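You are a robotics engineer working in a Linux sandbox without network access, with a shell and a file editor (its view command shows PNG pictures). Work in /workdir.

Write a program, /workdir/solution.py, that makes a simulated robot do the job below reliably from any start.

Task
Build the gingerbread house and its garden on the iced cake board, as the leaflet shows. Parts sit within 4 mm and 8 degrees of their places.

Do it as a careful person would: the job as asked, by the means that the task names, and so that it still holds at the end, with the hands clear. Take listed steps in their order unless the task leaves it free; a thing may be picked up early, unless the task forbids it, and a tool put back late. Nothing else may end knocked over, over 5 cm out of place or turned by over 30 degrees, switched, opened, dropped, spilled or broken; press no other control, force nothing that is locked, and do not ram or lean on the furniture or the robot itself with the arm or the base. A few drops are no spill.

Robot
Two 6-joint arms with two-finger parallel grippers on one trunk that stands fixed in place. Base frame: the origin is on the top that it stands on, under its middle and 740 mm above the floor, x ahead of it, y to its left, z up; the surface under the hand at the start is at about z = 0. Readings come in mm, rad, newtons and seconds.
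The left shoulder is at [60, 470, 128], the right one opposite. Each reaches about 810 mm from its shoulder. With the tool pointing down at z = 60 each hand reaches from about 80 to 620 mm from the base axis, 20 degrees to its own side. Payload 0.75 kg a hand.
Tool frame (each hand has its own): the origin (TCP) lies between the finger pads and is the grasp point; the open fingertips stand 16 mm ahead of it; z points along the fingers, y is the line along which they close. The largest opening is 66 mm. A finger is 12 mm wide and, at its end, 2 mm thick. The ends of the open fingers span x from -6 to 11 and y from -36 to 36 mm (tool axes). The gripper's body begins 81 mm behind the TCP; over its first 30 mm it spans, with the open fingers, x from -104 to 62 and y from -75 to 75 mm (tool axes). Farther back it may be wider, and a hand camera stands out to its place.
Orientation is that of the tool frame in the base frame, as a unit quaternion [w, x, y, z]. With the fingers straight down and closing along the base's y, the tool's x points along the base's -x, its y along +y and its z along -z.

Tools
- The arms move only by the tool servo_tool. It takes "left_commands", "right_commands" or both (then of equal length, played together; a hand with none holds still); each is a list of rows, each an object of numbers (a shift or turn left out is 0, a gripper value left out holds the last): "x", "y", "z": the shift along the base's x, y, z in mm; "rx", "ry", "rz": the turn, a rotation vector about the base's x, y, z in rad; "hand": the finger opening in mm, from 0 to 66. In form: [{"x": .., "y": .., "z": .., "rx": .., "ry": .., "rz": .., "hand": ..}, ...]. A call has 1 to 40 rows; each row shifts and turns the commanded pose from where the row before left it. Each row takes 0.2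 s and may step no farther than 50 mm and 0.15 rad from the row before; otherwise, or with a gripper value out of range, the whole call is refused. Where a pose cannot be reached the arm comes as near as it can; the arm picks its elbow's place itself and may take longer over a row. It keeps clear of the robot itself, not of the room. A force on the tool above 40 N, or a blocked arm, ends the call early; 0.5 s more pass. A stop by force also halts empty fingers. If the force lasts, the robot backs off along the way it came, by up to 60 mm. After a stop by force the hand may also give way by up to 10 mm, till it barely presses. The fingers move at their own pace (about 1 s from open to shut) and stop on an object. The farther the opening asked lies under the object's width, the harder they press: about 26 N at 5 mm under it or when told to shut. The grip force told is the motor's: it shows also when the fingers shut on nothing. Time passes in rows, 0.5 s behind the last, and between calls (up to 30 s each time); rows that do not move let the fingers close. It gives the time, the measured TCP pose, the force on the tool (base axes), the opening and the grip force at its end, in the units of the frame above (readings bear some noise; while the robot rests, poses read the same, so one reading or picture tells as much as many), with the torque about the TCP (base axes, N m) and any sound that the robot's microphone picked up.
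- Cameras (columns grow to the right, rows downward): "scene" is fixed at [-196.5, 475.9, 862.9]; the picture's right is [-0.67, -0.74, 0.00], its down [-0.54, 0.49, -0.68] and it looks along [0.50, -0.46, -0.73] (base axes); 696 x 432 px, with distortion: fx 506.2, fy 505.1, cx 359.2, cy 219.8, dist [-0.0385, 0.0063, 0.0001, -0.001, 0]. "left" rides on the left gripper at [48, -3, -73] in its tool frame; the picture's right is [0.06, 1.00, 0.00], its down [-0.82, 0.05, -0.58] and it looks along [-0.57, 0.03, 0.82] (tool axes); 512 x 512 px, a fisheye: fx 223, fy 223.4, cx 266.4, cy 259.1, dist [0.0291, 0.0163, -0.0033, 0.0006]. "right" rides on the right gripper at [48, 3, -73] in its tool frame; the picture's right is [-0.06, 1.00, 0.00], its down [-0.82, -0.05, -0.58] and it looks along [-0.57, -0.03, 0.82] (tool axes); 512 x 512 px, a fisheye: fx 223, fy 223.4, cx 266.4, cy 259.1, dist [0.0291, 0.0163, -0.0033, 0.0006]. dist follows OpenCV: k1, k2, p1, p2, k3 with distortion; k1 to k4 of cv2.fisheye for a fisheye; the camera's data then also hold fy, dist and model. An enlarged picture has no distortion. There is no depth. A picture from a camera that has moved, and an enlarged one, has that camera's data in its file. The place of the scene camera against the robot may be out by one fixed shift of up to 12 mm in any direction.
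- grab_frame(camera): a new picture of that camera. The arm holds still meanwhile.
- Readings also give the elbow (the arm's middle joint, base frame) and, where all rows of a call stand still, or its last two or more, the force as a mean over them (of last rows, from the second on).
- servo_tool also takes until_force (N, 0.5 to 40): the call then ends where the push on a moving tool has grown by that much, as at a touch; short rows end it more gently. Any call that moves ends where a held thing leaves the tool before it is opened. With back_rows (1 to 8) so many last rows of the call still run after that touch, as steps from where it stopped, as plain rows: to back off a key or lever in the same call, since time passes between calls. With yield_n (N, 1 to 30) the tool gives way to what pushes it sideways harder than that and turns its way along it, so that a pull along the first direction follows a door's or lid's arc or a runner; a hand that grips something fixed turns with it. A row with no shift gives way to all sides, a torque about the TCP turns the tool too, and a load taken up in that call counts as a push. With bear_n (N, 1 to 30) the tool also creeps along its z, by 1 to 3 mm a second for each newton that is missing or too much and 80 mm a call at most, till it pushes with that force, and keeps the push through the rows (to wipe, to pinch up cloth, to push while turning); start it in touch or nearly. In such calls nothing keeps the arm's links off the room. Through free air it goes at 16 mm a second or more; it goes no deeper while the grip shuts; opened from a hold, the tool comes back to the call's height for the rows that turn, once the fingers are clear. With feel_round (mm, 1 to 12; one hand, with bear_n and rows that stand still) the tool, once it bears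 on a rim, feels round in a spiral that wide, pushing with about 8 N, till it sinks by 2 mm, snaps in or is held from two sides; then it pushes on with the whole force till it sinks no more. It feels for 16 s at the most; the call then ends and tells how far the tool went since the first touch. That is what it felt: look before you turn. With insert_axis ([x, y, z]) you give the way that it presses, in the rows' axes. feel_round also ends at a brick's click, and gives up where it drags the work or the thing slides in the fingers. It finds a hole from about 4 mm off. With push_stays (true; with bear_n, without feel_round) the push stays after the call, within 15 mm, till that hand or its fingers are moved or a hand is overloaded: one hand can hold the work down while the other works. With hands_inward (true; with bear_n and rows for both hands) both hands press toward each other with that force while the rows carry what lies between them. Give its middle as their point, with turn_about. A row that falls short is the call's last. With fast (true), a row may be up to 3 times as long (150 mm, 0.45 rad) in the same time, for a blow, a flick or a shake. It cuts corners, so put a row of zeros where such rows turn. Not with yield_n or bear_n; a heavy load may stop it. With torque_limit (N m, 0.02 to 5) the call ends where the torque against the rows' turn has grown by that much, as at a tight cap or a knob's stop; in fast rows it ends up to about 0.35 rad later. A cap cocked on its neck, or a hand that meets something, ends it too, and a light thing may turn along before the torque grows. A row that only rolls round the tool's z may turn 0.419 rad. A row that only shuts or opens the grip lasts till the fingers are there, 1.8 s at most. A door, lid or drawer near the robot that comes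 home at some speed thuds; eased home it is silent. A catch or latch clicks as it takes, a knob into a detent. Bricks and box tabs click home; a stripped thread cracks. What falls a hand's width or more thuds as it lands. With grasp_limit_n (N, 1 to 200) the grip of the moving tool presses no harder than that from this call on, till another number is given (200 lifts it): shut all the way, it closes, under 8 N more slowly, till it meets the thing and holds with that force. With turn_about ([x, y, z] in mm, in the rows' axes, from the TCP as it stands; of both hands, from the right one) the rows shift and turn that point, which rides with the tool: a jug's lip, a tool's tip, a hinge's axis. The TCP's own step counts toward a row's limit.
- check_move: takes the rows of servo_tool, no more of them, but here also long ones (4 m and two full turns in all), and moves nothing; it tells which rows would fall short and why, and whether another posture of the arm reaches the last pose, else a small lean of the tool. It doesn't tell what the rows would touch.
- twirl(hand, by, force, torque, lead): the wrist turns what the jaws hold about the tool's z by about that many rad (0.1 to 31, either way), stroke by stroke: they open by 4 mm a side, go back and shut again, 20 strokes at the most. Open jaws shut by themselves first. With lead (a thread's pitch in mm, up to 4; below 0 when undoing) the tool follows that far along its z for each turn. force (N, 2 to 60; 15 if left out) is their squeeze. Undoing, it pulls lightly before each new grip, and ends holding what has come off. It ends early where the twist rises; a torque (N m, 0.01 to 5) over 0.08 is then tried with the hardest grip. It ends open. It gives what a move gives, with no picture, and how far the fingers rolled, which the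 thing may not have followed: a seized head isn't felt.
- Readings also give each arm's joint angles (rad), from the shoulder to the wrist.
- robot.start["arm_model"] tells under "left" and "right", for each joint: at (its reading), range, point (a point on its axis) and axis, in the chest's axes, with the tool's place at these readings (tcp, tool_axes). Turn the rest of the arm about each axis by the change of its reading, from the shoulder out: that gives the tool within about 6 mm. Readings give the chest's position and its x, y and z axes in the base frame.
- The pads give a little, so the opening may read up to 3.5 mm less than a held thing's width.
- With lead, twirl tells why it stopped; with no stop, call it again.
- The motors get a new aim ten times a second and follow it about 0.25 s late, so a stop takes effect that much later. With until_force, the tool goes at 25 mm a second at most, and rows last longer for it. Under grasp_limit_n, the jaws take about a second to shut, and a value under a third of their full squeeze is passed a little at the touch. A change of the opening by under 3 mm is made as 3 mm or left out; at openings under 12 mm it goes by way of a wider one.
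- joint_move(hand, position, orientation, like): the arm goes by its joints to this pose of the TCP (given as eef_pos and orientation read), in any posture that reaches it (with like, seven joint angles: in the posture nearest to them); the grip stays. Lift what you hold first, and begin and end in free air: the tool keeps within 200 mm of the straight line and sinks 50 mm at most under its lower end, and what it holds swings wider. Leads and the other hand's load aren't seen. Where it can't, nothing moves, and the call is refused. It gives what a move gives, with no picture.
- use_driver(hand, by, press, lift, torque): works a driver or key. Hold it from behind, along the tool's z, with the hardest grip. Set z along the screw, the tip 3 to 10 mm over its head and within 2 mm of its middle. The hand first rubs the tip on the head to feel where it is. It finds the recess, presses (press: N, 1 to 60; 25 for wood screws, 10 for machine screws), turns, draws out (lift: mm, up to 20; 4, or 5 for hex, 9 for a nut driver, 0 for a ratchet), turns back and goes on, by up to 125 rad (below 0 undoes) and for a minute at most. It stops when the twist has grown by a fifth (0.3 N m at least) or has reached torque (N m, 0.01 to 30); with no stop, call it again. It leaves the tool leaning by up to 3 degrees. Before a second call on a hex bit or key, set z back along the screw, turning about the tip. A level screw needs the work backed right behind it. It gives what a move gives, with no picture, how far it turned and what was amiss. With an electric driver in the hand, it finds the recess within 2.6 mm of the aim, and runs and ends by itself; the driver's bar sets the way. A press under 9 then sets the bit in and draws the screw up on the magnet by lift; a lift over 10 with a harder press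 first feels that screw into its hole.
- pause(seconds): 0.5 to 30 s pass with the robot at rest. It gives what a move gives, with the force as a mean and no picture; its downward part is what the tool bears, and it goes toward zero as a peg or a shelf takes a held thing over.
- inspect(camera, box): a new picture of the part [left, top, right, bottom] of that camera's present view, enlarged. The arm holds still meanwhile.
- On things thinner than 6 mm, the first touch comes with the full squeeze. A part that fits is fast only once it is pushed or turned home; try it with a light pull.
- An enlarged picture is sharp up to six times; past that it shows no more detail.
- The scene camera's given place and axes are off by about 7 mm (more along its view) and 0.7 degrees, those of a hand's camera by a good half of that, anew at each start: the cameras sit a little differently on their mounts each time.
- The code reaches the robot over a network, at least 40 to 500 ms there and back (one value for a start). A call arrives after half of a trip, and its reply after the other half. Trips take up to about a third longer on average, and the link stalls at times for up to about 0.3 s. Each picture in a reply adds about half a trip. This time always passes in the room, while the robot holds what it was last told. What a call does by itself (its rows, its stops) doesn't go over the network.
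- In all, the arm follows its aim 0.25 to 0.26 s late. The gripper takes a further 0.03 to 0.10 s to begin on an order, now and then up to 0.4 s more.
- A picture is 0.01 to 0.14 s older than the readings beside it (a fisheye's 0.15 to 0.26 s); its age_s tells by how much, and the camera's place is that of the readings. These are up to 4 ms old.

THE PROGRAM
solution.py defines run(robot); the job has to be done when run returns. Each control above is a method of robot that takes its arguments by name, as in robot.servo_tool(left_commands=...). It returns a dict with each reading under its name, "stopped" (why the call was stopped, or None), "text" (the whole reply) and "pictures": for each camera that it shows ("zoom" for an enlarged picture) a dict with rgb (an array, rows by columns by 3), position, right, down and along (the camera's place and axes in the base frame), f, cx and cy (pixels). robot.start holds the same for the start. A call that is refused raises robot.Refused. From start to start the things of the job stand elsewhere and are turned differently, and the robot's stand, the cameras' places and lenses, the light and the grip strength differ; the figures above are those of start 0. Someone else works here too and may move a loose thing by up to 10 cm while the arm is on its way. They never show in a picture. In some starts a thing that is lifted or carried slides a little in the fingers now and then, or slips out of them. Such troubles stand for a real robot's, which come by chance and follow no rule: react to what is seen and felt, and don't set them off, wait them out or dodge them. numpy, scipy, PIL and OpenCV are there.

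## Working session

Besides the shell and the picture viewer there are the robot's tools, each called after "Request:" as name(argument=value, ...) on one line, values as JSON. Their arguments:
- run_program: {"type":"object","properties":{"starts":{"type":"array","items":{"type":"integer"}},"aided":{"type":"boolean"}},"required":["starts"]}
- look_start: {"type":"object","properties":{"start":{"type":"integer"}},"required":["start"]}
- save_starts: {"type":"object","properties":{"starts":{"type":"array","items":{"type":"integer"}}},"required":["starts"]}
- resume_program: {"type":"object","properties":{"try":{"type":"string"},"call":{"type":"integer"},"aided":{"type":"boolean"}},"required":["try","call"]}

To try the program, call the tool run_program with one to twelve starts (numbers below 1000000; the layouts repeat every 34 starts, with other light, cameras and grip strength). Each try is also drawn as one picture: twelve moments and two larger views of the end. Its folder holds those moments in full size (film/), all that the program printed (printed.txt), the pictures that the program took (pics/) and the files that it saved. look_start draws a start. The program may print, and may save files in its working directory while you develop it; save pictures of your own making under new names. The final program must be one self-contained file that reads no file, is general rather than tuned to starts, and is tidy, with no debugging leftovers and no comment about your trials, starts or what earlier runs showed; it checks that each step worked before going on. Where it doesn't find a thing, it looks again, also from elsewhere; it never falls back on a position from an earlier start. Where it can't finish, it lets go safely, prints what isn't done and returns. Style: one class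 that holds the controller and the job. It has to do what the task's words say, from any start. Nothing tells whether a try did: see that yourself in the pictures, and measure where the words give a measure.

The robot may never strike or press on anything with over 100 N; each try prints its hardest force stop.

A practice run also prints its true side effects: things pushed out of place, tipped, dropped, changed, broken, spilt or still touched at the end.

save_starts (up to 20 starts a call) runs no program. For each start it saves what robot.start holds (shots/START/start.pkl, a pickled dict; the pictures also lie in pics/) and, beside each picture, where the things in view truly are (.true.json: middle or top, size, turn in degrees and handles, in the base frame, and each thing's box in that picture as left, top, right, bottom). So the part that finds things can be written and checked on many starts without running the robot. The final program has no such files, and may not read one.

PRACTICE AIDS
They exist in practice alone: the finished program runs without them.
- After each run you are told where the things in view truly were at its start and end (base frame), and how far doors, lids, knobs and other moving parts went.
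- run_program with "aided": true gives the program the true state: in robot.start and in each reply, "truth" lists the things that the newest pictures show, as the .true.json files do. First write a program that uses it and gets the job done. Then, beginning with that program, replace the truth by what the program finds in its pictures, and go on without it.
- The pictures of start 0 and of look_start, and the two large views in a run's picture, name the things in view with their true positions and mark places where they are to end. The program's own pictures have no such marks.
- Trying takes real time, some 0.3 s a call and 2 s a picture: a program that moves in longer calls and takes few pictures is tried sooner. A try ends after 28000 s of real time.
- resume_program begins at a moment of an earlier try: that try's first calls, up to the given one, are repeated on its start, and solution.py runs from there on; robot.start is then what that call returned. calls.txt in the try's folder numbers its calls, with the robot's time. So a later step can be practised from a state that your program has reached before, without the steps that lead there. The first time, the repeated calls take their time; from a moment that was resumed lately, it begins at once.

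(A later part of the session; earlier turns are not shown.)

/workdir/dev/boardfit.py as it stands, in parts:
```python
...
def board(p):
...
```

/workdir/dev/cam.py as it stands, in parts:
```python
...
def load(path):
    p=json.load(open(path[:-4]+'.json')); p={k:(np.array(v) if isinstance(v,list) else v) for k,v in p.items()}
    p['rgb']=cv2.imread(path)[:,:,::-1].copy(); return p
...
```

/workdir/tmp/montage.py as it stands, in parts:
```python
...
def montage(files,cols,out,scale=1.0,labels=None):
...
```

```bash
cd /workdir && cat dev/dv.py dev/ekf1.py dev/kitp.py dev/boardfit.py dev/explib2.py dev/logwrap.py dev/mk.sh dev/fingerfit.py
```

```text
import sys,os,json,glob,time,pickle
sys.path[:0]=['/workdir/src','/workdir/tmp','/workdir/dev']
from world import *
from montage import montage
np.set_printoptions(precision=2,suppress=True,linewidth=170)
def qpose(r,h):
    q=r[h+'_orientation']; return frame(r[h+'_eef_pos'],Rotation.from_quat(list(q[1:])+[q[0]]).as_matrix())
def logs(run): return pickle.load(open(f'/workdir/runs/{run}/log.pkl','rb'))
def draw(view,lines,s=2,edges=True):
    im=cv2.resize(view.raw[:,:,::-1],None,fx=s,fy=s,interpolation=cv2.INTER_CUBIC)
    for l in lines:
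        if l.view is not view or not len(l.points): continue
        px,n=in_picture(l)
        for k,p in enumerate(px):
            ok=hasattr(l,'found') and l.found[k]
            q=tuple(np.round(((p+.5)*s-.5)*16).astype(int))
            if ok and edges: cv2.line(im,q,tuple(np.round(((l.targets[k]+.5)*s-.5)*16).astype(int)),(0,255,255),1,cv2.LINE_AA,4)
            cv2.circle(im,q,16,(0,200,0) if ok else (255,0,255),-1,cv2.LINE_AA,4)
    return im
def tint_of(pic):
    im=pic['rgb'][40:230,130:400].reshape(-1,3).astype(float); s=im.min(1); ok=(im.max(1)<252)&(s>120)&(im.max(1)/(s+1)<1.25)
    m=np.median(im[ok],0); return m/m[1]
def rectified(v,T,xs,zs,s=4,grid=10,gain=1.0):
    """picture of plane y=0 of frame T; x right, z up"""
    X,Z=np.meshgrid(np.arange(int(xs[0]*s),int(xs[1]*s))/s+.5/s,(np.arange(zs[0]*s,zs[1]*s)/s+.5/s)[::-1])
    im=np.nan_to_num(sample(v.raw.astype(np.float32),project(v,carry(inverse(v.T)@T,np.stack([X,0*X,Z],-1)))))
    im=np.ascontiguousarray((255*(im/255)**(1/gain)).clip(0,255).astype(np.uint8)[:,:,::-1]); o=im.copy()
    for x in range(-(-xs[0]//grid)*grid,xs[1],grid):
        u=int((x-xs[0])*s); cv2.line(o,(u,0),(u,im.shape[0]),(255,255,0) if x else (0,255,255),1)
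        if x%(2*grid)==0: cv2.putText(im,str(x),(u+1,10),0,.35,(0,0,255),1); cv2.putText(o,str(x),(u+1,10),0,.35,(0,0,255),1)
    for z in range(-(-zs[0]//grid)*grid,zs[1],grid):
        u=int((zs[1]-z)*s); cv2.line(o,(0,u),(im.shape[1],u),(255,255,0) if z else (0,255,255),1)
        if z%(2*grid)==0: cv2.putText(im,str(z),(0,u-2),0,.35,(0,0,255),1); cv2.putText(o,str(z),(0,u-2),0,.35,(0,0,255),1)
    return cv2.addWeighted(im,.7,o,.3,0)
def shapefit(make,P,names,b,pairs,scene,reaches=(6,4,3,2,2,2),prior=2.0,verbose=True):
    """things have .kind; make(P)->{kind:body}; scene(view)->things"""
    n=len(b.P); m=len(names); x=np.zeros(n); Pi=np.linalg.inv(b.P); P0=dict(P)
    for reach in reaches:
        base=make(P); alts=[make({**P,k:P[k]+0.02}) for k in names]; maps={}
        for it in b.nodes:
            if getattr(it,'kind',None) in base: it.body=base[it.kind]
        for kind,B in base.items():
            offs=np.cumsum([0]+[len(c) for c in B.clouds])
            idx=[np.array([offs[o]+np.argmin(np.linalg.norm(B.clouds[o]-e[k],axis=1)) for e,o in zip(B.edges,B.owners)]) for k in (0,1)]
            maps[kind]=(B,idx,np.stack([(a[kind].corners-B.corners)/0.02 for a in alts],-1))
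        lines=[find_edges(outline(v,t,scene(v),spacing=3),reach) for v,t in pairs]; scale=reach/4
        H=np.zeros((n+m,n+m)); g=np.zeros(n+m); H[:n,:n]=Pi; g[:n]=-Pi@x; H[n:,n:]=np.eye(m)/prior**2; g[n:]=-np.array([P[k]-P0[k] for k in names])/prior**2; res={}
        for l in lines:
            if not l.found.any(): continue
            v=l.view; N=l.normals[l.found]; pts=l.points[l.found]; W=carry(l.thing.T,pts); loc=carry(inverse(v.T),W)
            miss=((l.targets[l.found]-project(v,loc))*N).sum(1); pull=np.einsum('nk,nkj->nj',N,pixel_rates(v,W))
            J=np.zeros((len(miss),n+m)); J[:,:n]=np.c_[pull,np.cross(W-l.thing.T[:3,3],pull)]@relative_rates(v,l.thing,l.thing.T[:3,3])
            kind=getattr(l.thing,'kind',None)
            if kind in maps:
                B,(ia,ib),D=maps[kind]; a,c=B.edges[:,0],B.edges[:,1]
                t=(((pts[:,None]-a)*(c-a)).sum(-1)/((c-a)**2).sum(-1)).clip(0,1); e=np.linalg.norm(a+t[...,None]*(c-a)-pts[:,None],axis=-1).argmin(1); t=t[np.arange(len(e)),e][:,None,None]
                J[:,n:]=np.einsum('nj,njm->nm',pull@l.thing.T[:3,:3],(1-t)*D[ia[e]]+t*D[ib[e]])
            res.setdefault(kind,[]).append((miss*np.linalg.norm(loc,axis=1)/v.f,len(l.found)))
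            noise=0.6**2+(0.25*v.f/np.linalg.norm(loc,axis=1))**2; w=1/(1+miss**2/(scale**2+noise/3))**2/(noise+scale**2)
            H+=J.T@(J*w[:,None]); g+=J.T@(w*miss)
        st=np.linalg.solve(H,g); shift(b,st[:n]); x+=st[:n]; P={**P,**{k:P[k]+st[n+i] for i,k in enumerate(names)}}
    sd=np.sqrt(np.diag(np.linalg.inv(H)))[n:]
    if verbose:
        print({k:'%.2f/%.2f'%(np.median(np.abs(np.concatenate([r[0] for r in v]))),sum(len(r[0]) for r in v)/sum(r[1] for r in v)) for k,v in res.items()})
        print(' '.join('%s=%.2f(%.1f)'%(k,P[k],s) for k,s in zip(names,sd)))
    return P,lines
from dv import *
from boardfit import board
P,_=pickle.load(open('../tmp/board.pkl','rb')); P.update(z0=14,bz=10.5)
def setup(L,sag=0.3,drift=(0.6,0.2)):
    b=Record(P=np.zeros((0,0)),nodes=[],views=[]); r=L[0][2]; b.hands={}; b.drift=spread(*drift)
    for h in SIDE:
        arm=add_node(b,None,np.zeros(10),np.radians([2.5]*6+[sag/3,sag,2*sag,2*sag]),hand=h,q=backward(h,qpose(r,h)))
        tool=add_node(b,arm,np.eye(4),b.drift); M=inverse(qpose(r,h))@as_view(r['pictures'][h]).read
        b.hands[h]=Record(arm=arm,tool=tool,M=M,camera=add_node(b,tool,M.copy(),spread(3,.3)))
    t=[x for x in r['truth'] if 'board' in x['name']][0]
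    b.board=add_node(b,None,pose(*t['centre'][:2],0,t['yaw']),spread(10,10,1.5,.3,.3,3),body=board(P))
    return b
def at(b,h,read):
    H=b.hands[h]; q=backward(h,read); a=np.exp(-np.linalg.norm(q-H.arm.q)/0.35); H.arm.q=q
    H.tool.local=nudged(np.eye(4),a*gap(np.eye(4),H.tool.local)); loosen(b,H.tool,b.drift*np.sqrt(1-a*a)+1e-6,keep=a); settle(b)
def view_of(b,h,pic,tint):
    v=as_view(pic,tint); v.camera=b.hands[h].camera; b.views=[v]; at(b,h,v.read@inverse(b.hands[h].M)); return v
if __name__=='__main__':
  for run in sys.argv[1:]:
    L=logs(run); b=setup(L); tint={}; ims=[]
    for i,(n,k,r) in enumerate(L):
        if n=='grab_frame' and (i>72 if run<'007' else i<43) and k['camera']!='scene':
            h=k['camera']; pic=r['pictures'][h]
            if h not in tint: tint[h]=tint_of(pic)
            v=view_of(b,h,pic,tint[h]); T0=b.hands[h].tool.T.copy(); t=time.time()
            x,qy=search(b,[(v,b.board)],[b.board])
            if qy<0.5: print(i,'bad',qy); continue
            shift(b,x); ls=refine(b,[(v,b.board)],[b.board],x); l=ls[0]; e=gap(T0,b.hands[h].tool.T)
            print(h[0],i,'q%.2f'%qy,len(l.found),l.found.sum(),'mad %.2f'%np.median(np.abs(l.offsets[l.found])),'inno',e[:3].round(1),np.degrees(e[3:]).round(1),'%.2fs'%(time.time()-t))
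            if i in (95,105,117,127): ims.append(draw(v,ls,2)[100:700,150:900])
    for h,H in b.hands.items(): print(h,np.degrees(H.arm.local),gap(H.M,H.camera.local)*[1,1,1,57,57,57])
    print(b.board.T[:3,3],heading(b.board.T))
    if ims: montage(ims,2,'../tmp/a.png')
def calibrated(run,sel,zoom=False):
    L=logs(run); b=setup(L); b.tint={}; b.L=L
    todo=[(i,k['camera'],r['pictures'][k['camera']]) for i,(n,k,r) in enumerate(L) if n=='grab_frame' and k['camera']!='scene' and sel(i)]
    todo.sort(key=lambda t:t[1]!='right')
    for i,h,pic in todo:
        if h not in b.tint: b.tint[h]=tint_of(pic)
        if backward(h,as_view(pic).read@inverse(b.hands[h].M))[2]<np.radians(27): continue
        v=view_of(b,h,pic,b.tint[h]); x,qy=search(b,[(v,b.board)],[b.board])
        if qy>0.6: shift(b,x); refine(b,[(v,b.board)],[b.board],x)
    return b
from ekf1 import *
K0=dict(th=7,gH=108,gw=58,gs=40,gsw=4.3,gsz=30,hx=50,hz=58,h1x=57.5,h1z=65,h2x=64.5,h2z=57.5,h3z=51,dw=14,dh=43,dc=1.5,gc=0.3,
 ww=58,wH=60,ws=40,wsw=4.3,wsz=30,wc=2,wcz=3,
 rw=58,rd=42,rs=40,rsw=4.5,rsd=14,rc=1.5,gr=8,gh=11,gt=17,gtr=4,gy=0,
 t0=26.5,t1=18,z1=24,t2=21.5,t3=12,z2=47,t4=15.5,tH=72,sH=62,tsw=4.25,tsz=32,tsz2=32,tc=1.0,
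 fw=32,fv=27,fH=34,ow=12,oH=44,oz=32,
 cr=3.8,cR=12,cH=72,ce=50,lr=14,lz=52,lt=7,sr=2.3,lb=1,
 mx=15,my=10,mH=36,mv=14,mf=1,px=16,py=11,pH=4)
def make(p):
    p=Record(**p); flat=lambda *o:[plate(x,p.th) for x in o]; box=lambda a,b,c,d:[(a,c),(b,c),(b,d),(a,d)]
    sl=lambda x:p.gH-(p.gH-p.hz)*x/p.hx; a,b=p.gs-p.gsw,p.gs+p.gsw
    sides=mirrored(flat(box(a,b,0,p.gsz),[(b,0),(p.gw,0),(p.gw,p.h3z),(p.hx,p.hz),(b,sl(b))],[(p.hx,p.hz),(p.h1x,p.h1z),(p.h2x,p.h2z),(p.gw,p.h3z)]))
    top=lambda z:[(-a,z),(a,z),(a,sl(a)),(0,p.gH),(-a,sl(a))]
    B={'window gable':solid((GINGER,sides+flat(top(0)))),'doorway gable':solid((GINGER,sides+flat(top(p.dh))+mirrored(flat(box(p.dw,a,0,p.dh)))))}
    def notched(w,s,sw,d,c,cz,H):
        a,b=s-sw,s+sw
        return mirrored(flat([(b+c,0),(w,0),(w,d),(b,d),(b,cz)]))+flat([(c-a,0),(a-c,0),(a,cz),(a,d),(-a,d),(-a,cz)],box(-w,w,d,H))
    B['gingerbread wall']=solid((GINGER,notched(p.ww,p.ws,p.wsw,p.wsz,p.wc,p.wcz,p.wH)))
    B['gingerbread roof']=solid((GINGER,[carry(pose(0,-p.rd,p.th/2,roll=-90),c) for c in notched(p.rw,p.rs,p.rsw,p.rsd,p.rc,2*p.rc,2*p.rd)]),(RED,[lathe([(p.gr,p.th),(p.gr,p.th+p.gh),(p.gtr,p.th+p.gt)],0,p.gy,14)]))
    s=p.tsw; tw=lambda z:p.t4*(p.tH-z)/(p.tH-p.z2)
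    tiers=lambda c:[[(s+c,0),(p.t0,0),(p.t1,p.z1),(s,p.z1),(s,c*1.5+.01)],[(s,p.z1),(p.t2,p.z1),(p.t3,p.z2),(s,p.z2)]]
    B['pointed tree biscuit']=solid((GREEN,mirrored(flat(*tiers(p.tc)))+flat(box(-s,s,p.tsz,p.z2),[(-p.t4,p.z2),(p.t4,p.z2),(0,p.tH)])))
    B['split-top tree biscuit']=solid((GREEN,mirrored(flat(*tiers(0),[(s,p.z2),(p.t4,p.z2),(tw(p.sH),p.sH),(s,p.sH)]))+flat(box(-s,s,0,p.tsz2))))
    w=p.fw/2
    B['gingerbread fence']=solid((GINGER,flat(*[[(x,0),(x+w,0),(x+w,p.fv),(x+w/2,p.fH),(x,p.fv)] for x in w*np.arange(-2,2)])))
    B['chocolate door biscuit']=solid((COCOA,flat([(-p.ow,0),(p.ow,0)]+[(p.ow*np.cos(t),p.oz+(p.oH-p.oz)*np.sin(t)) for t in np.linspace(0,np.pi,9)])))
    ring=lambda x,z,t:carry(pose(x,0,z,pitch=-t),lathe([(p.cr,0)],sides=12)); zc=p.cH-p.cr-p.cR
    rings=[ring(0,0,0)]+[ring(p.cR*(1-np.cos(np.radians(t))),zc+p.cR*np.sin(np.radians(t)),-t) for t in range(0,181,30)]+[ring(2*p.cR,p.ce,0)]
    B['candy cane']=solid((STRIPED,[np.r_[x,y] for x,y in zip(rings,rings[1:])]))
    B['lollipop']=solid((YELLOW,[carry(pose(0,0,p.lz,roll=90),lathe([(p.lr-p.lb,-p.lt/2),(p.lr,-p.lt/2+p.lb),(p.lr,p.lt/2-p.lb),(p.lr-p.lb,p.lt/2)],sides=24))]),(WHITE,[lathe([(p.sr,0),(p.sr,p.lz-p.lr+1)],sides=10)]))
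    B['chimney']=solid((COCOA,mirrored([plate([(0,p.mv),(p.mx-p.mf,0),(p.mx,0),(p.mx,p.mH),(0,p.mH)],2*p.my)])),(WHITE,[block((-p.px,p.px),(-p.py,p.py),(p.mH,p.mH+p.pH))]))
    return B
from dv import *
P0=dict(z0=12,h=12,w=4,g=4.5,ch=2,ct=1,cb=1,fl=48,fe=33,sw=10,gl=64,ge=59,dl=14,dx=26,tl=14,tx=15.5,te=28,ol=18,oe=13,oy=-24,ox=-21,
   cr=10,chh=18,lr=8.75,lh=16,dr=7.5,dz=0.5,ix=135,iy=115,d0=0,d1=4.5,d2=9,d3=5.7,d4=0,dy0=-26,ddy=-19,gy0=5,gy1=85,trx=102,try_=50,fx=80,fy=-98,cx=26,lx=92,ly=-40,bz=9,se=0.0)
def board(p):
    p=Record(**p)
    def rail(x,y,yaw,off,L):
        prof=[(off,0),(off+p.w,0),(off+p.w,p.h-p.cb),(off+p.w-p.ct,p.h),(off+p.ch,p.h),(off,p.h-p.ch*1.5)]
        return carry(pose(x,y,p.z0,yaw),plate(prof,L))
    def pair(x,y,yaw,L): return [rail(x,y,yaw+a,p.g,L) for a in (90,-90)]
    def stops(x,y,yaw,e): return [rail(x,y,yaw+a,e,p.sw) for a in (0,180)]
    blue=pair(0,p.gy1,0,p.gl)+stops(0,p.gy1,0,p.ge)+stops(0,p.gy0,0,p.ge)+pair(p.ox,p.oy,90,p.ol)+stops(p.ox,p.oy,90,p.oe)
    for s in (1,-1):
        blue+=pair(s*p.dx,p.gy0,0,p.dl)+pair(s*p.fx,p.fy,0,p.fl)+stops(s*p.fx,p.fy,0,p.fe)+stops(s*p.trx,p.try_,90,p.te)
        for t in (1,-1): blue+=pair(s*p.trx,p.try_+t*p.tx,90,p.tl)
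        blue.append(lathe([(p.cr,p.z0),(p.cr,p.z0+p.chh)],s*p.cx,p.fy))
    blue.append(lathe([(p.lr,p.z0),(p.lr,p.z0+p.lh)],p.lx,p.ly))
    dots=[lathe([(p.dr,p.z0-1),(p.dr,p.z0+p.dz)],x,p.dy0+k*p.ddy) for k,x in enumerate((p.d0,p.d1,p.d2,p.d3,p.d4))]
    return solid((BLUE,blue),(COCOA,dots),(WHITE,[block((-138,138),(-118,118),(0,p.bz))]),(WHITE,[block((-p.ix,p.ix),(-p.iy,p.iy),(1,p.z0))]))
if __name__=='__main__':
    B=Record(body=board(P0),T=pose(264,-55,0,-174))
    ims=[]
    for k in ('007_right','008_zoom','010_zoom','019_zoom','029_zoom','049_zoom'):
        v=lview(f'../runs/005_start0/pics/{k}.png',(1.04,1,0.95)); t=time.time()
        l=outline(v,B,[B]); find_edges(l,10); print(time.time()-t,len(l.points))
        ims.append(draw(v,[l],1,False))
    montage(ims,3,'../tmp/a.png')
def qp(r,h):
    q=r[h+'_orientation']; return frame(r[h+'_eef_pos'],Rotation.from_quat(list(q[1:])+[q[0]]).as_matrix())
KEYS=('x','y','z','rx','ry','rz')
class X:
    def __init__(s,robot):
        s.r=robot; s.cmd={}
        for h in SIDE:
            r=robot.start; s.last=robot.joint_move(hand=h,position=r[h+'_eef_pos'],orientation=r[h+'_orientation'],like=r[h+'_joint angles']); s.cmd[h]=qp(r,h)
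    def ok(s,h,T):
        q=backward(h,T); d=np.degrees(q)
        good=np.linalg.norm(gap(forward(h,q),T)[:3])<.01 and d[2]>25 and 15<d[4]<120 and abs(d[5])<170 and abs(d[3])<140 and -470+(300*np.sin(q[1])-25)*np.sin(q[0])-40*abs(np.cos(q[0]))>-560
        return good
    def rows(s,h,T):
        a,b=backward(h,s.cmd[h]),backward(h,T); n=1
        while True:
            P=[s.cmd[h]]+[forward(h,a+(b-a)*k/n) for k in range(1,n+1)]; G=np.array([gap(x,y) for x,y in zip(P,P[1:])])
            if np.linalg.norm(G[:,:3],axis=1).max()<40 and np.linalg.norm(G[:,3:],axis=1).max()<.14: return [dict(zip(KEYS,map(float,g))) for g in G]
            n+=1
    def move(s,h,T,hand=None,hold=1):
        if not s.ok(h,T): print('skip',h,np.degrees(backward(h,T)).round()); return False
        rows=s.rows(h,T)+[{}]*hold
        if hand is not None: rows[0]['hand']=hand
        for k in range(0,len(rows),40): s.last=s.r.servo_tool(**{h+'_commands':rows[k:k+40]})
        s.cmd[h]=T
        for l in s.last['text'].split('\n'):
            if any(w in l for w in ('reach','stopped','leant','short')): print(l)
        return True
def aimed(cam,target,up=0,spin=0):
    cam=np.array(cam,float); d=np.array(target,float)-cam
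    yaw=np.degrees(np.arctan2(d[1],d[0])); pitch=np.degrees(np.arctan2(np.hypot(d[0],d[1]),-d[2]))
    return pose(*cam,yaw,-pitch)@pose(yaw=spin)@pose(pitch=35-up)@DOWN@pose(-48,0,73)
def run(robot):
    robot=Log(robot)
    try: job(robot)
    finally: robot.save()
import pickle
class Log:
    def __init__(s,robot):
        s.r=robot; s.start=robot.start; s.Refused=robot.Refused; s.rows=[('start',{},s.strip(robot.start))]
    def strip(s,r):
        d={k:v for k,v in r.items() if k!='pictures'}; d['pictures']={c:dict(p) for c,p in (r.get('pictures') or {}).items()}; return d
    def __getattr__(s,n):
        def f(**k):
            r=getattr(s.r,n)(**k); s.rows.append((n,k,s.strip(r))); return r
        return f
    def save(s): pickle.dump(s.rows,open('log.pkl','wb'))
#!/bin/bash
# mk.sh files... -> solution.py
cd /workdir; cat "$@" | grep -v -E '^from (geo|vision|arm|kit|grip|plan|world) import' > solution.py
from ekf1 import *
F0=dict(xa=-2,xb=6.5,t=1.5,xc=-22,xd=20.5,i=2.5,o=22,e=0,z=16)
def make(p):
    p=Record(**p); tip=np.r_[block((p.xa,p.xb),(p.e,p.e+p.t),[p.z]),block((p.xc,p.xd),(p.i,p.o),[-30])]
    rest=np.r_[block((p.xc,p.xd+1),(p.i,p.o),[-29]),block((-30,31),(3,27),(-41,-54)),block((-21,21),(4,26),[-75])]
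    return {s:solid((BLACK,[tip*[1,s,1]]),(OTHER,[rest*[1,s,1]])) for s in (1,-1)}
B=Record(P=np.zeros((0,0)),nodes=[],views=[]); pairs=[]; cams=[]
for run in ('006_start17','006_start2','006_start19','008_start3'):
    b=calibrated(run,(lambda i:i>72) if run<'007' else (lambda i:i<43)); L=b.L
    for h in SIDE:
        H=b.hands[h]; sd=np.sqrt(np.diag(b.P)[H.camera.slot]); print(run,h,gap(H.M,H.camera.local)*[1,1,1,57,57,57],sd*[1,1,1,57,57,57],H.M[:3,3])
        c=add_node(B,None,H.camera.local.copy(),spread(1,1)); B.P[c.slot,c.slot]=b.P[H.camera.slot,H.camera.slot]+np.diag(spread(.3,.05)**2); cams.append((c,H))
        idx=[i for i,(n,k,r) in enumerate(L) if n=='inspect' and k['camera']==h and (k['box']==[156,150,376,370] or k['box']==[156,100,376,320])]
        if run>'007': idx=idx[:2]
        for i in idx:
            w=L[i-2][2][h+'_width']
            if w<15: continue
            v=as_view(L[i][2]['pictures']['zoom'],b.tint[h]); v.camera=c; B.views.append(v)
            v.things=[add_node(B,None,pose(0,s*w/2),kind=s,body=make(F0)[s]) for s in (1,-1)]; pairs+=[(v,t) for t in v.things]
F,lines=shapefit(make,F0,list(F0),B,pairs,lambda v:v.things,reaches=(20,14,10,6,4,3,2,2),prior=3)
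for c,H in cams: print(gap(H.camera.local,c.local)*[1,1,1,57,57,57])
montage([draw(v,lines,1) for v in B.views[:3]+B.views[-8::3]],3,'../tmp/a.png')
```

View /workdir/start0/pics/000_scene.png

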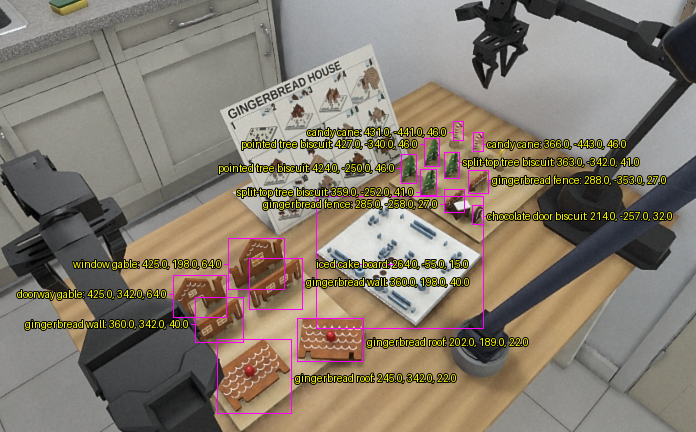

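```bash
cd /workdir && ls start0/pics shots/3 shots/3/pics runs runs/008_start3 && python3 -c "
import json
d=json.load(open('shots/3/pics/000_scene.true.json'))
for t in (d if isinstance(d,list) else d['things']): print(t)
"
```

```text
runs:
002_start1
003_start0
004_start0
005_start0
006_start17
006_start19
006_start2
007_start17
007_start19
007_start2
008_start3

runs/008_start3:
calls.txt
film
film.png
log.pkl
pics
printed.txt
solution.py

shots/3:
pics
start.pkl

shots/3/pics:
000_left.json
000_left.png
000_left.true.json
000_right.json
000_right.png
000_right.true.json
000_scene.json
000_scene.png
000_scene.true.json

start0/pics:
000_left.json
000_left.png
000_right.json
000_right.png
000_scene.json
000_scene.png
{'name': 'iced cake board', 'centre': [302.0, 8.0, 15.0], 'size': [276.0, 236.0, 30.0], 'yaw': -86.0, 'tilt': 0, 'foot_top_z': [0.0, 30.0], 'box': [316, 181, 451, 314]}
{'name': 'doorway gable', 'centre': [433.0, 395.0, 64.0], 'size': [129.0, 7.0, 108.0], 'yaw': -90.0, 'tilt': 0, 'foot_top_z': [10.0, 118.0], 'box': [182, 256, 236, 290]}
{'name': 'gingerbread wall', 'centre': [368.0, 396.0, 40.0], 'size': [116.0, 7.0, 60.0], 'yaw': -90.0, 'tilt': 0, 'foot_top_z': [10.0, 70.0], 'box': [196, 279, 248, 313]}
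{'name': 'gingerbread roof', 'centre': [253.0, 397.0, 22.0], 'size': [116.0, 84.0, 24.0], 'yaw': -90.0, 'tilt': 0, 'foot_top_z': [10.0, 35.0], 'box': [215, 325, 244, 369]}
{'name': 'window gable', 'centre': [432.0, 251.0, 64.0], 'size': [129.0, 7.0, 108.0], 'yaw': -90.0, 'tilt': 0, 'foot_top_z': [10.0, 118.0], 'box': [238, 227, 288, 262]}
{'name': 'gingerbread wall', 'centre': [367.0, 252.0, 40.0], 'size': [116.0, 7.0, 60.0], 'yaw': -90.0, 'tilt': 0, 'foot_top_z': [10.0, 70.0], 'box': [253, 255, 288, 282]}
{'name': 'gingerbread roof', 'centre': [254.0, 239.0, 22.0], 'size': [116.0, 84.0, 24.0], 'yaw': -27.0, 'tilt': 0, 'foot_top_z': [10.0, 35.0], 'box': [287, 282, 324, 332]}
{'name': 'split-top tree biscuit', 'centre': [360.0, -205.0, 41.0], 'size': [54.0, 7.0, 62.0], 'yaw': -90.0, 'tilt': 0, 'foot_top_z': [10.0, 72.0], 'box': [426, 174, 445, 192]}
{'name': 'pointed tree biscuit', 'centre': [425.0, -205.0, 46.0], 'size': [54.0, 7.0, 72.0], 'yaw': -90.0, 'tilt': 0, 'foot_top_z': [10.0, 82.0], 'box': [413, 154, 431, 174]}
{'name': 'gingerbread fence', 'centre': [285.0, -208.0, 27.0], 'size': [64.0, 7.0, 34.0], 'yaw': -90.0, 'tilt': 0, 'foot_top_z': [10.0, 44.0], 'box': [442, 198, 466, 216]}
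{'name': 'candy cane', 'centre': [360.0, -397.0, 46.0], 'size': [32.0, 8.0, 72.0], 'yaw': -90.0, 'tilt': 2, 'foot_top_z': [9.0, 83.0], 'box': [491, 139, 505, 153]}
{'name': 'split-top tree biscuit', 'centre': [360.0, -295.0, 41.0], 'size': [54.0, 7.0, 62.0], 'yaw': -90.0, 'tilt': 0, 'foot_top_z': [10.0, 72.0], 'box': [455, 158, 472, 176]}
{'name': 'pointed tree biscuit', 'centre': [425.0, -295.0, 46.0], 'size': [54.0, 7.0, 72.0], 'yaw': -90.0, 'tilt': 0, 'foot_top_z': [10.0, 82.0], 'box': [441, 138, 459, 158]}
{'name': 'gingerbread fence', 'centre': [285.0, -303.0, 27.0], 'size': [64.0, 7.0, 34.0], 'yaw': -90.0, 'tilt': 0, 'foot_top_z': [10.0, 44.0], 'box': [472, 180, 496, 198]}
{'name': 'candy cane', 'centre': [425.0, -397.0, 46.0], 'size': [32.0, 8.0, 72.0], 'yaw': -90.0, 'tilt': 2, 'foot_top_z': [9.0, 83.0], 'box': [477, 124, 485, 135]}
{'name': 'chocolate door biscuit', 'centre': [215.0, -205.0, 32.0], 'size': [24.0, 7.0, 44.0], 'yaw': -90.0, 'tilt': 0, 'foot_top_z': [10.0, 54.0], 'box': [463, 222, 475, 234]}
```

```bash
cd /workdir && cat tmp/montage.py && python3 - <<'E'
import sys; sys.path[:0]=['dev']
from dv import *
ims=[]
for s in (0,3,7):
    r=pickle.load(open(f'shots/{s}/start.pkl','rb'))
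    for h in ('left','right'): ims.append(r['pictures'][h]['rgb'][::-1,::-1,::-1].copy())
montage(ims,3,'tmp/a.png')
print(r.keys()); print(r['pictures']['left'].keys())
for s in range(20):
    r=pickle.load(open(f'shots/{s}/start.pkl','rb'))
    print(s,r['left_eef_pos'],r['right_eef_pos'],r['chest position'], np.round(r['pictures']['scene']['position']))
E
cat dev/kitfit.py | head -60; python3 -c "
import pickle
print({k:round(float(v),2) for k,v in pickle.load(open('/workdir/tmp/board.pkl','rb'))[0].items()})
print({k:round(float(v),2) for k,v in pickle.load(open('/workdir/tmp/kit.pkl','rb')).items()})"
```

```text
import sys,cv2,numpy as np
def montage(files,cols,out,scale=1.0,labels=None):
    ims=[cv2.imread(f) if isinstance(f,str) else f for f in files]
    if scale!=1: ims=[cv2.resize(i,None,fx=scale,fy=scale,interpolation=cv2.INTER_AREA if scale<1 else cv2.INTER_CUBIC) for i in ims]
    h=max(i.shape[0] for i in ims);w=max(i.shape[1] for i in ims)
    rows=(len(ims)+cols-1)//cols
    M=np.zeros((rows*h,cols*w,3),np.uint8)
    for k,i in enumerate(ims):
        i=i.copy()
        if labels: cv2.putText(i,str(labels[k]),(4,16),0,0.55,(255,0,255),2)
        M[k//cols*h:k//cols*h+i.shape[0],k%cols*w:k%cols*w+i.shape[1]]=i
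    cv2.imwrite(out,M)
if __name__=='__main__':
    out=sys.argv[1];cols=int(sys.argv[2]);sc=float(sys.argv[3]);fs=sys.argv[4:]
    montage(fs,cols,out,sc,[f.split('/')[-1][:-4] for f in fs])
dict_keys(['stopped', 'text', 'clock', 'left_eef_pos', 'left_orientation', 'left_ft_force', 'left_wrist_torque', 'left_width', 'left_grasp_force', 'left_joint angles', 'left_elbow', 'right_eef_pos', 'right_orientation', 'right_ft_force', 'right_wrist_torque', 'right_width', 'right_grasp_force', 'right_joint angles', 'right_elbow', 'chest position', 'chest axes', 'pictures', 'arm_model'])
dict_keys(['position', 'right', 'down', 'along', 'f', 'cx', 'cy', 'fy', 'dist', 'model', 'age_s', 'rgb'])
0 [396.3, 469.4, 270.7] [335.1, -403.3, 276.0] [-0.1, 0.0, 128.0] [-196.  476.  863.]
1 [289.8, 14.0, 212.4] [312.0, -279.1, 310.5] [-0.1, 0.0, 128.0] [-161.  118. 1360.]
2 [348.6, 66.3, 238.5] [394.0, -393.5, 267.7] [0.2, -0.1, 128.0] [-112.  317. 1356.]
3 [348.5, 64.5, 212.0] [363.2, -269.1, 251.3] [-0.1, -0.0, 127.9] [-117.  312. 1345.]
4 [350.3, 53.8, 211.9] [450.0, -359.7, 214.1] [0.2, -0.2, 127.9] [ -68.  110. 1385.]
5 [289.3, 20.2, 212.6] [272.6, -226.8, 325.4] [0.0, -0.0, 127.9] [-431.  766. 1491.]
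6 [353.1, 33.3, 211.5] [306.5, -285.5, 280.7] [0.1, 0.0, 127.9] [-562. 1125. 1133.]
7 [352.8, 35.6, 212.8] [290.9, -202.6, 298.0] [-0.1, 0.0, 128.1] [-535. 1142. 1171.]
8 [346.5, 74.8, 212.1] [300.4, -291.7, 316.2] [-0.1, -0.2, 128.0] [-638. 1108. 1029.]
9 [290.2, 4.5, 212.1] [308.7, -282.4, 326.5] [0.1, 0.0, 128.1] [-427.  859. 1429.]
10 [351.4, 45.8, 212.0] [297.4, -294.8, 337.5] [-0.0, 0.0, 128.0] [-113.  522.  840.]
11 [285.1, 56.2, 269.1] [369.6, -257.0, 214.7] [-0.2, 0.0, 128.2] [-356. 1228. 1139.]
12 [352.1, 34.5, 212.5] [394.6, -355.7, 246.4] [-0.0, 0.1, 127.9] [-279.  554. 1160.]
13 [350.3, 52.1, 213.2] [275.7, -222.2, 316.8] [-0.0, -0.1, 128.0] [-125.  662. 1226.]
14 [353.1, 30.5, 211.6] [338.8, -340.3, 247.3] [0.1, 0.1, 128.1] [ -68. -392.  920.]
15 [352.7, 39.6, 212.3] [408.0, -333.0, 214.4] [0.1, -0.1, 127.9] [-407.  801. 1475.]
16 [290.0, 17.1, 213.6] [338.9, -299.7, 301.0] [0.2, -0.1, 128.1] [-46. 570. 874.]
17 [395.8, 469.9, 241.8] [345.6, -343.3, 248.6] [-0.1, -0.0, 128.1] [-68. 451. 954.]
18 [351.2, 47.9, 211.5] [376.3, -318.7, 259.0] [-0.1, -0.1, 127.9] [-284.  842.  966.]
19 [289.5, 18.6, 211.9] [293.7, -374.1, 267.6] [-0.1, -0.1, 127.9] [ -67. -132. 1017.]
from kitp import *
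HOLD={'gable':33,'wall':33,'tree':22,'fence':25,'door':9,'cane':11,'lollipop':10}
def gather(run,calls):
    f='../tmp/b%s.pkl'%run[9:]
    if not os.path.exists(f): pickle.dump(calibrated(run,lambda i:i>72),open(f,'wb'))
    b=pickle.load(open(f,'rb')); L=b.L; out=[]
    for i in calls:
        n,k,r=L[i]
        if n!='inspect' or k['camera']=='scene': continue
        v=view_of(b,k['camera'],r['pictures']['zoom'],b.tint[k['camera']]); v.i=i; v.hand=k['camera']; v.group=max(j for j in range(i) if L[j][0]=='grab_frame')
        v.tool=b.hands[v.hand].tool.T.copy(); out.append(v)
    return L,out
if __name__=='__main__':
  bodies=make(K0); B=Record(P=np.zeros((0,0)),nodes=[],views=[]); pairs=[]; ims=[]
  fing=[solid((BLACK,[np.r_[block((-2,8.5),(33,35),[15]),block((-19,18),(37,55),[-30])]*[1,s,1]]),(BLACK,[block((-30,31),(36*s,60*s),(-29,-70))])) for s in (1,-1)]
  for run in ('006_start17','006_start19','006_start2'):
    L,views=gather(run,range(3,66) if run!='006_start2' else range(3,15)); things=[]; extra=[]
    tr=[dict(t) for t in L[0][2]['truth'] if 'board' not in t['name']]
    c=[t for t in tr if 'cane' in t['name']][0]['centre']; tr.append(dict(name='lollipop',centre=[290,c[1]+12,0],yaw=-90))
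    if run=='006_start17': tr.append(dict(name='chimney',centre=[220,-330,0],yaw=0))
    for t in tr:
        n=t['name']; T=pose(*t['centre'][:2],10 if 'roof' not in n else t['centre'][2]-12,t['yaw']); sg=spread(.5,.5,.3,.5,.5,.7)
        if 'cane' in n: T=T@pose(-12); sg=spread(2,2,.3,3,3,8)
        if n=='lollipop': sg=spread(4,4,.3,3,3,8)
        if n=='chimney': sg=spread(15,15,.3,.3,.3,50)
        things.append(add_node(B,None,T,sg,kind=n,body=bodies[n]))
        for k,w in HOLD.items():
            if k in n: extra.append(Record(T=T,body=solid((OTHER,[block((-w,w),(-9,9) if w not in(10,11) else (-w,w),(0,12.5 if w not in (10,11) else 17))]))))
    for g in sorted({v.group for v in views}):
        vs=[v for v in views if v.group==g]; tool=add_node(B,None,vs[0].tool,spread(7,1.3)); cam=add_node(B,tool,inverse(vs[0].tool)@vs[0].T); scene=things+extra+[Record(T=tool.T,body=f) for f in fing]
        for v in vs: v.camera=cam; v.scene=scene; B.views.append(v)
        settle(B); ps=[(v,t) for v in vs for t in things if len(outline(v,t,scene).points)>40]
        x,q=search(B,[p for p in ps if p[1].kind not in('chimney','lollipop','candy cane')],scene,3000)
        print(run,g,len(ps),round(q,2),x[tool.slot]*[1,1,1,57,57,57])
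        if q>0.5: tool.local=nudged(tool.local,x[tool.slot]); settle(B); pairs+=ps
    for t in things:
        if t.kind in('chimney','lollipop','candy cane'):
            ps=[p for p in pairs if p[1] is t]
            if not ps: continue
            P=B.P.copy(); m=np.zeros(len(P)); m[t.slot]=1; B.P=P*np.outer(m,m); x,q=search(B,ps,scene,4000); B.P=P; shift(B,x); print(t.kind,len(ps),round(q,2),t.T[:3,3],heading(t.T))
  K,lines=shapefit(make,K0,list(K0),B,pairs,lambda v:v.scene,reaches=(10,8,6,4,3,2,2),prior=2)
  pickle.dump(K,open('../tmp/kit.pkl','wb'))
  best={}
  for l in lines:
    c=carry(inverse(l.thing.T),l.view.T[:3,3]); d=np.linalg.norm(c); face=abs(c[2 if 'roof' in l.thing.kind else 1])/d
    sc=face**2*len(l.points)
    best.setdefault(l.thing.kind,[]).append((sc,l,np.sign(c[1])))
  def crop(kind,k,xs,zs,s):
    sc,l,sg=sorted(best[kind],key=lambda t:-t[0])[k]
    T=l.thing.T@(pose(0,0,7,roll=-90) if 'roof' in kind else pose(0,sg*(3.4 if kind!='chimney' else 11)))
    return cv2.resize(rectified(l.view,T,xs,zs,s,grid=5,gain=1.3),(384,384))
  ims=[crop('window gable',0,(25,70),(28,73),8),crop('doorway gable',1,(-70,-25),(28,73),8),crop('gingerbread wall',0,(20,60),(-5,35),9),crop('gingerbread roof',0,(25,60),(-45,-10),10),
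       crop('pointed tree biscuit',0,(-20,20),(-4,36),9),crop('pointed tree biscuit',2,(-20,20),(-4,36),9),crop('split-top tree biscuit',0,(-20,20),(27,67),9),crop('chimney',0,(-22,22),(-3,41),8)]
  cv2.imwrite('../tmp/a.png',np.vstack([np.hstack(ims[:4]),np.hstack(ims[4:])]))
{'z0': 12.0, 'h': 11.73, 'w': 4.25, 'g': 4.23, 'ch': 1.48, 'ct': 0.51, 'cb': 0.37, 'fl': 46.93, 'fe': 33.16, 'sw': 8.77, 'gl': 61.02, 'ge': 59.17, 'dl': 12.99, 'dx': 24.0, 'tl': 11.54, 'tx': 15.54, 'te': 28.06, 'ol': 16.73, 'oe': 13.07, 'oy': -24.98, 'ox': -21.02, 'cr': 10.52, 'chh': 16.24, 'lr': 9.01, 'lh': 16.1, 'dr': 7.14, 'dz': 0.5, 'ix': 133.89, 'iy': 113.82, 'd0': -0.84, 'd1': 4.35, 'd2': 8.92, 'd3': 5.71, 'd4': -0.2, 'dy0': -25.97, 'ddy': -19.0, 'gy0': 5.0, 'gy1': 85.06, 'trx': 102.15, 'try_': 50.09, 'fx': 80.0, 'fy': -98.0, 'cx': 26.01, 'lx': 92.12, 'ly': -39.98, 'bz': 8.49, 'se': 0.0}
{'th': 6.65, 'gH': 107.94, 'gw': 57.98, 'gs': 40.0, 'gsw': 4.0, 'gsz': 30.19, 'hx': 50.88, 'hz': 57.13, 'h1x': 58.7, 'h1z': 63.52, 'h2x': 64.29, 'h2z': 57.71, 'h3z': 49.96, 'dw': 13.02, 'dh': 47.83, 'dc': 1.5, 'gc': 0.3, 'ww': 57.77, 'wH': 59.48, 'ws': 39.97, 'wsw': 4.23, 'wsz': 30.49, 'wc': 2.03, 'wcz': 1.49, 'rw': 57.62, 'rd': 41.71, 'rs': 39.96, 'rsw': 4.83, 'rsd': 13.92, 'rc': 1.86, 'gr': 8.59, 'gh': 9.71, 'gt': 16.11, 'gtr': 6.56, 'gy': 0.02, 't0': 26.7, 't1': 14.63, 'z1': 24.21, 't2': 21.62, 't3': 9.5, 'z2': 47.21, 't4': 15.61, 'tH': 73.05, 'sH': 61.63, 'tsw': 4.21, 'tsz': 32.76, 'tsz2': 31.55, 'tc': 1.0, 'fw': 31.94, 'fv': 25.49, 'fH': 33.36, 'ow': 11.83, 'oH': 43.35, 'oz': 31.18, 'cr': 3.92, 'cR': 11.11, 'cH': 70.95, 'ce': 52.26, 'lr': 13.91, 'lz': 53.21, 'lt': 6.76, 'sr': 2.53, 'lb': 1.35, 'mx': 15.73, 'my': 10.78, 'mH': 33.95, 'mv': 13.19, 'mf': 2.6, 'px': 16.36, 'py': 11.34, 'pH': 2.9}
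```

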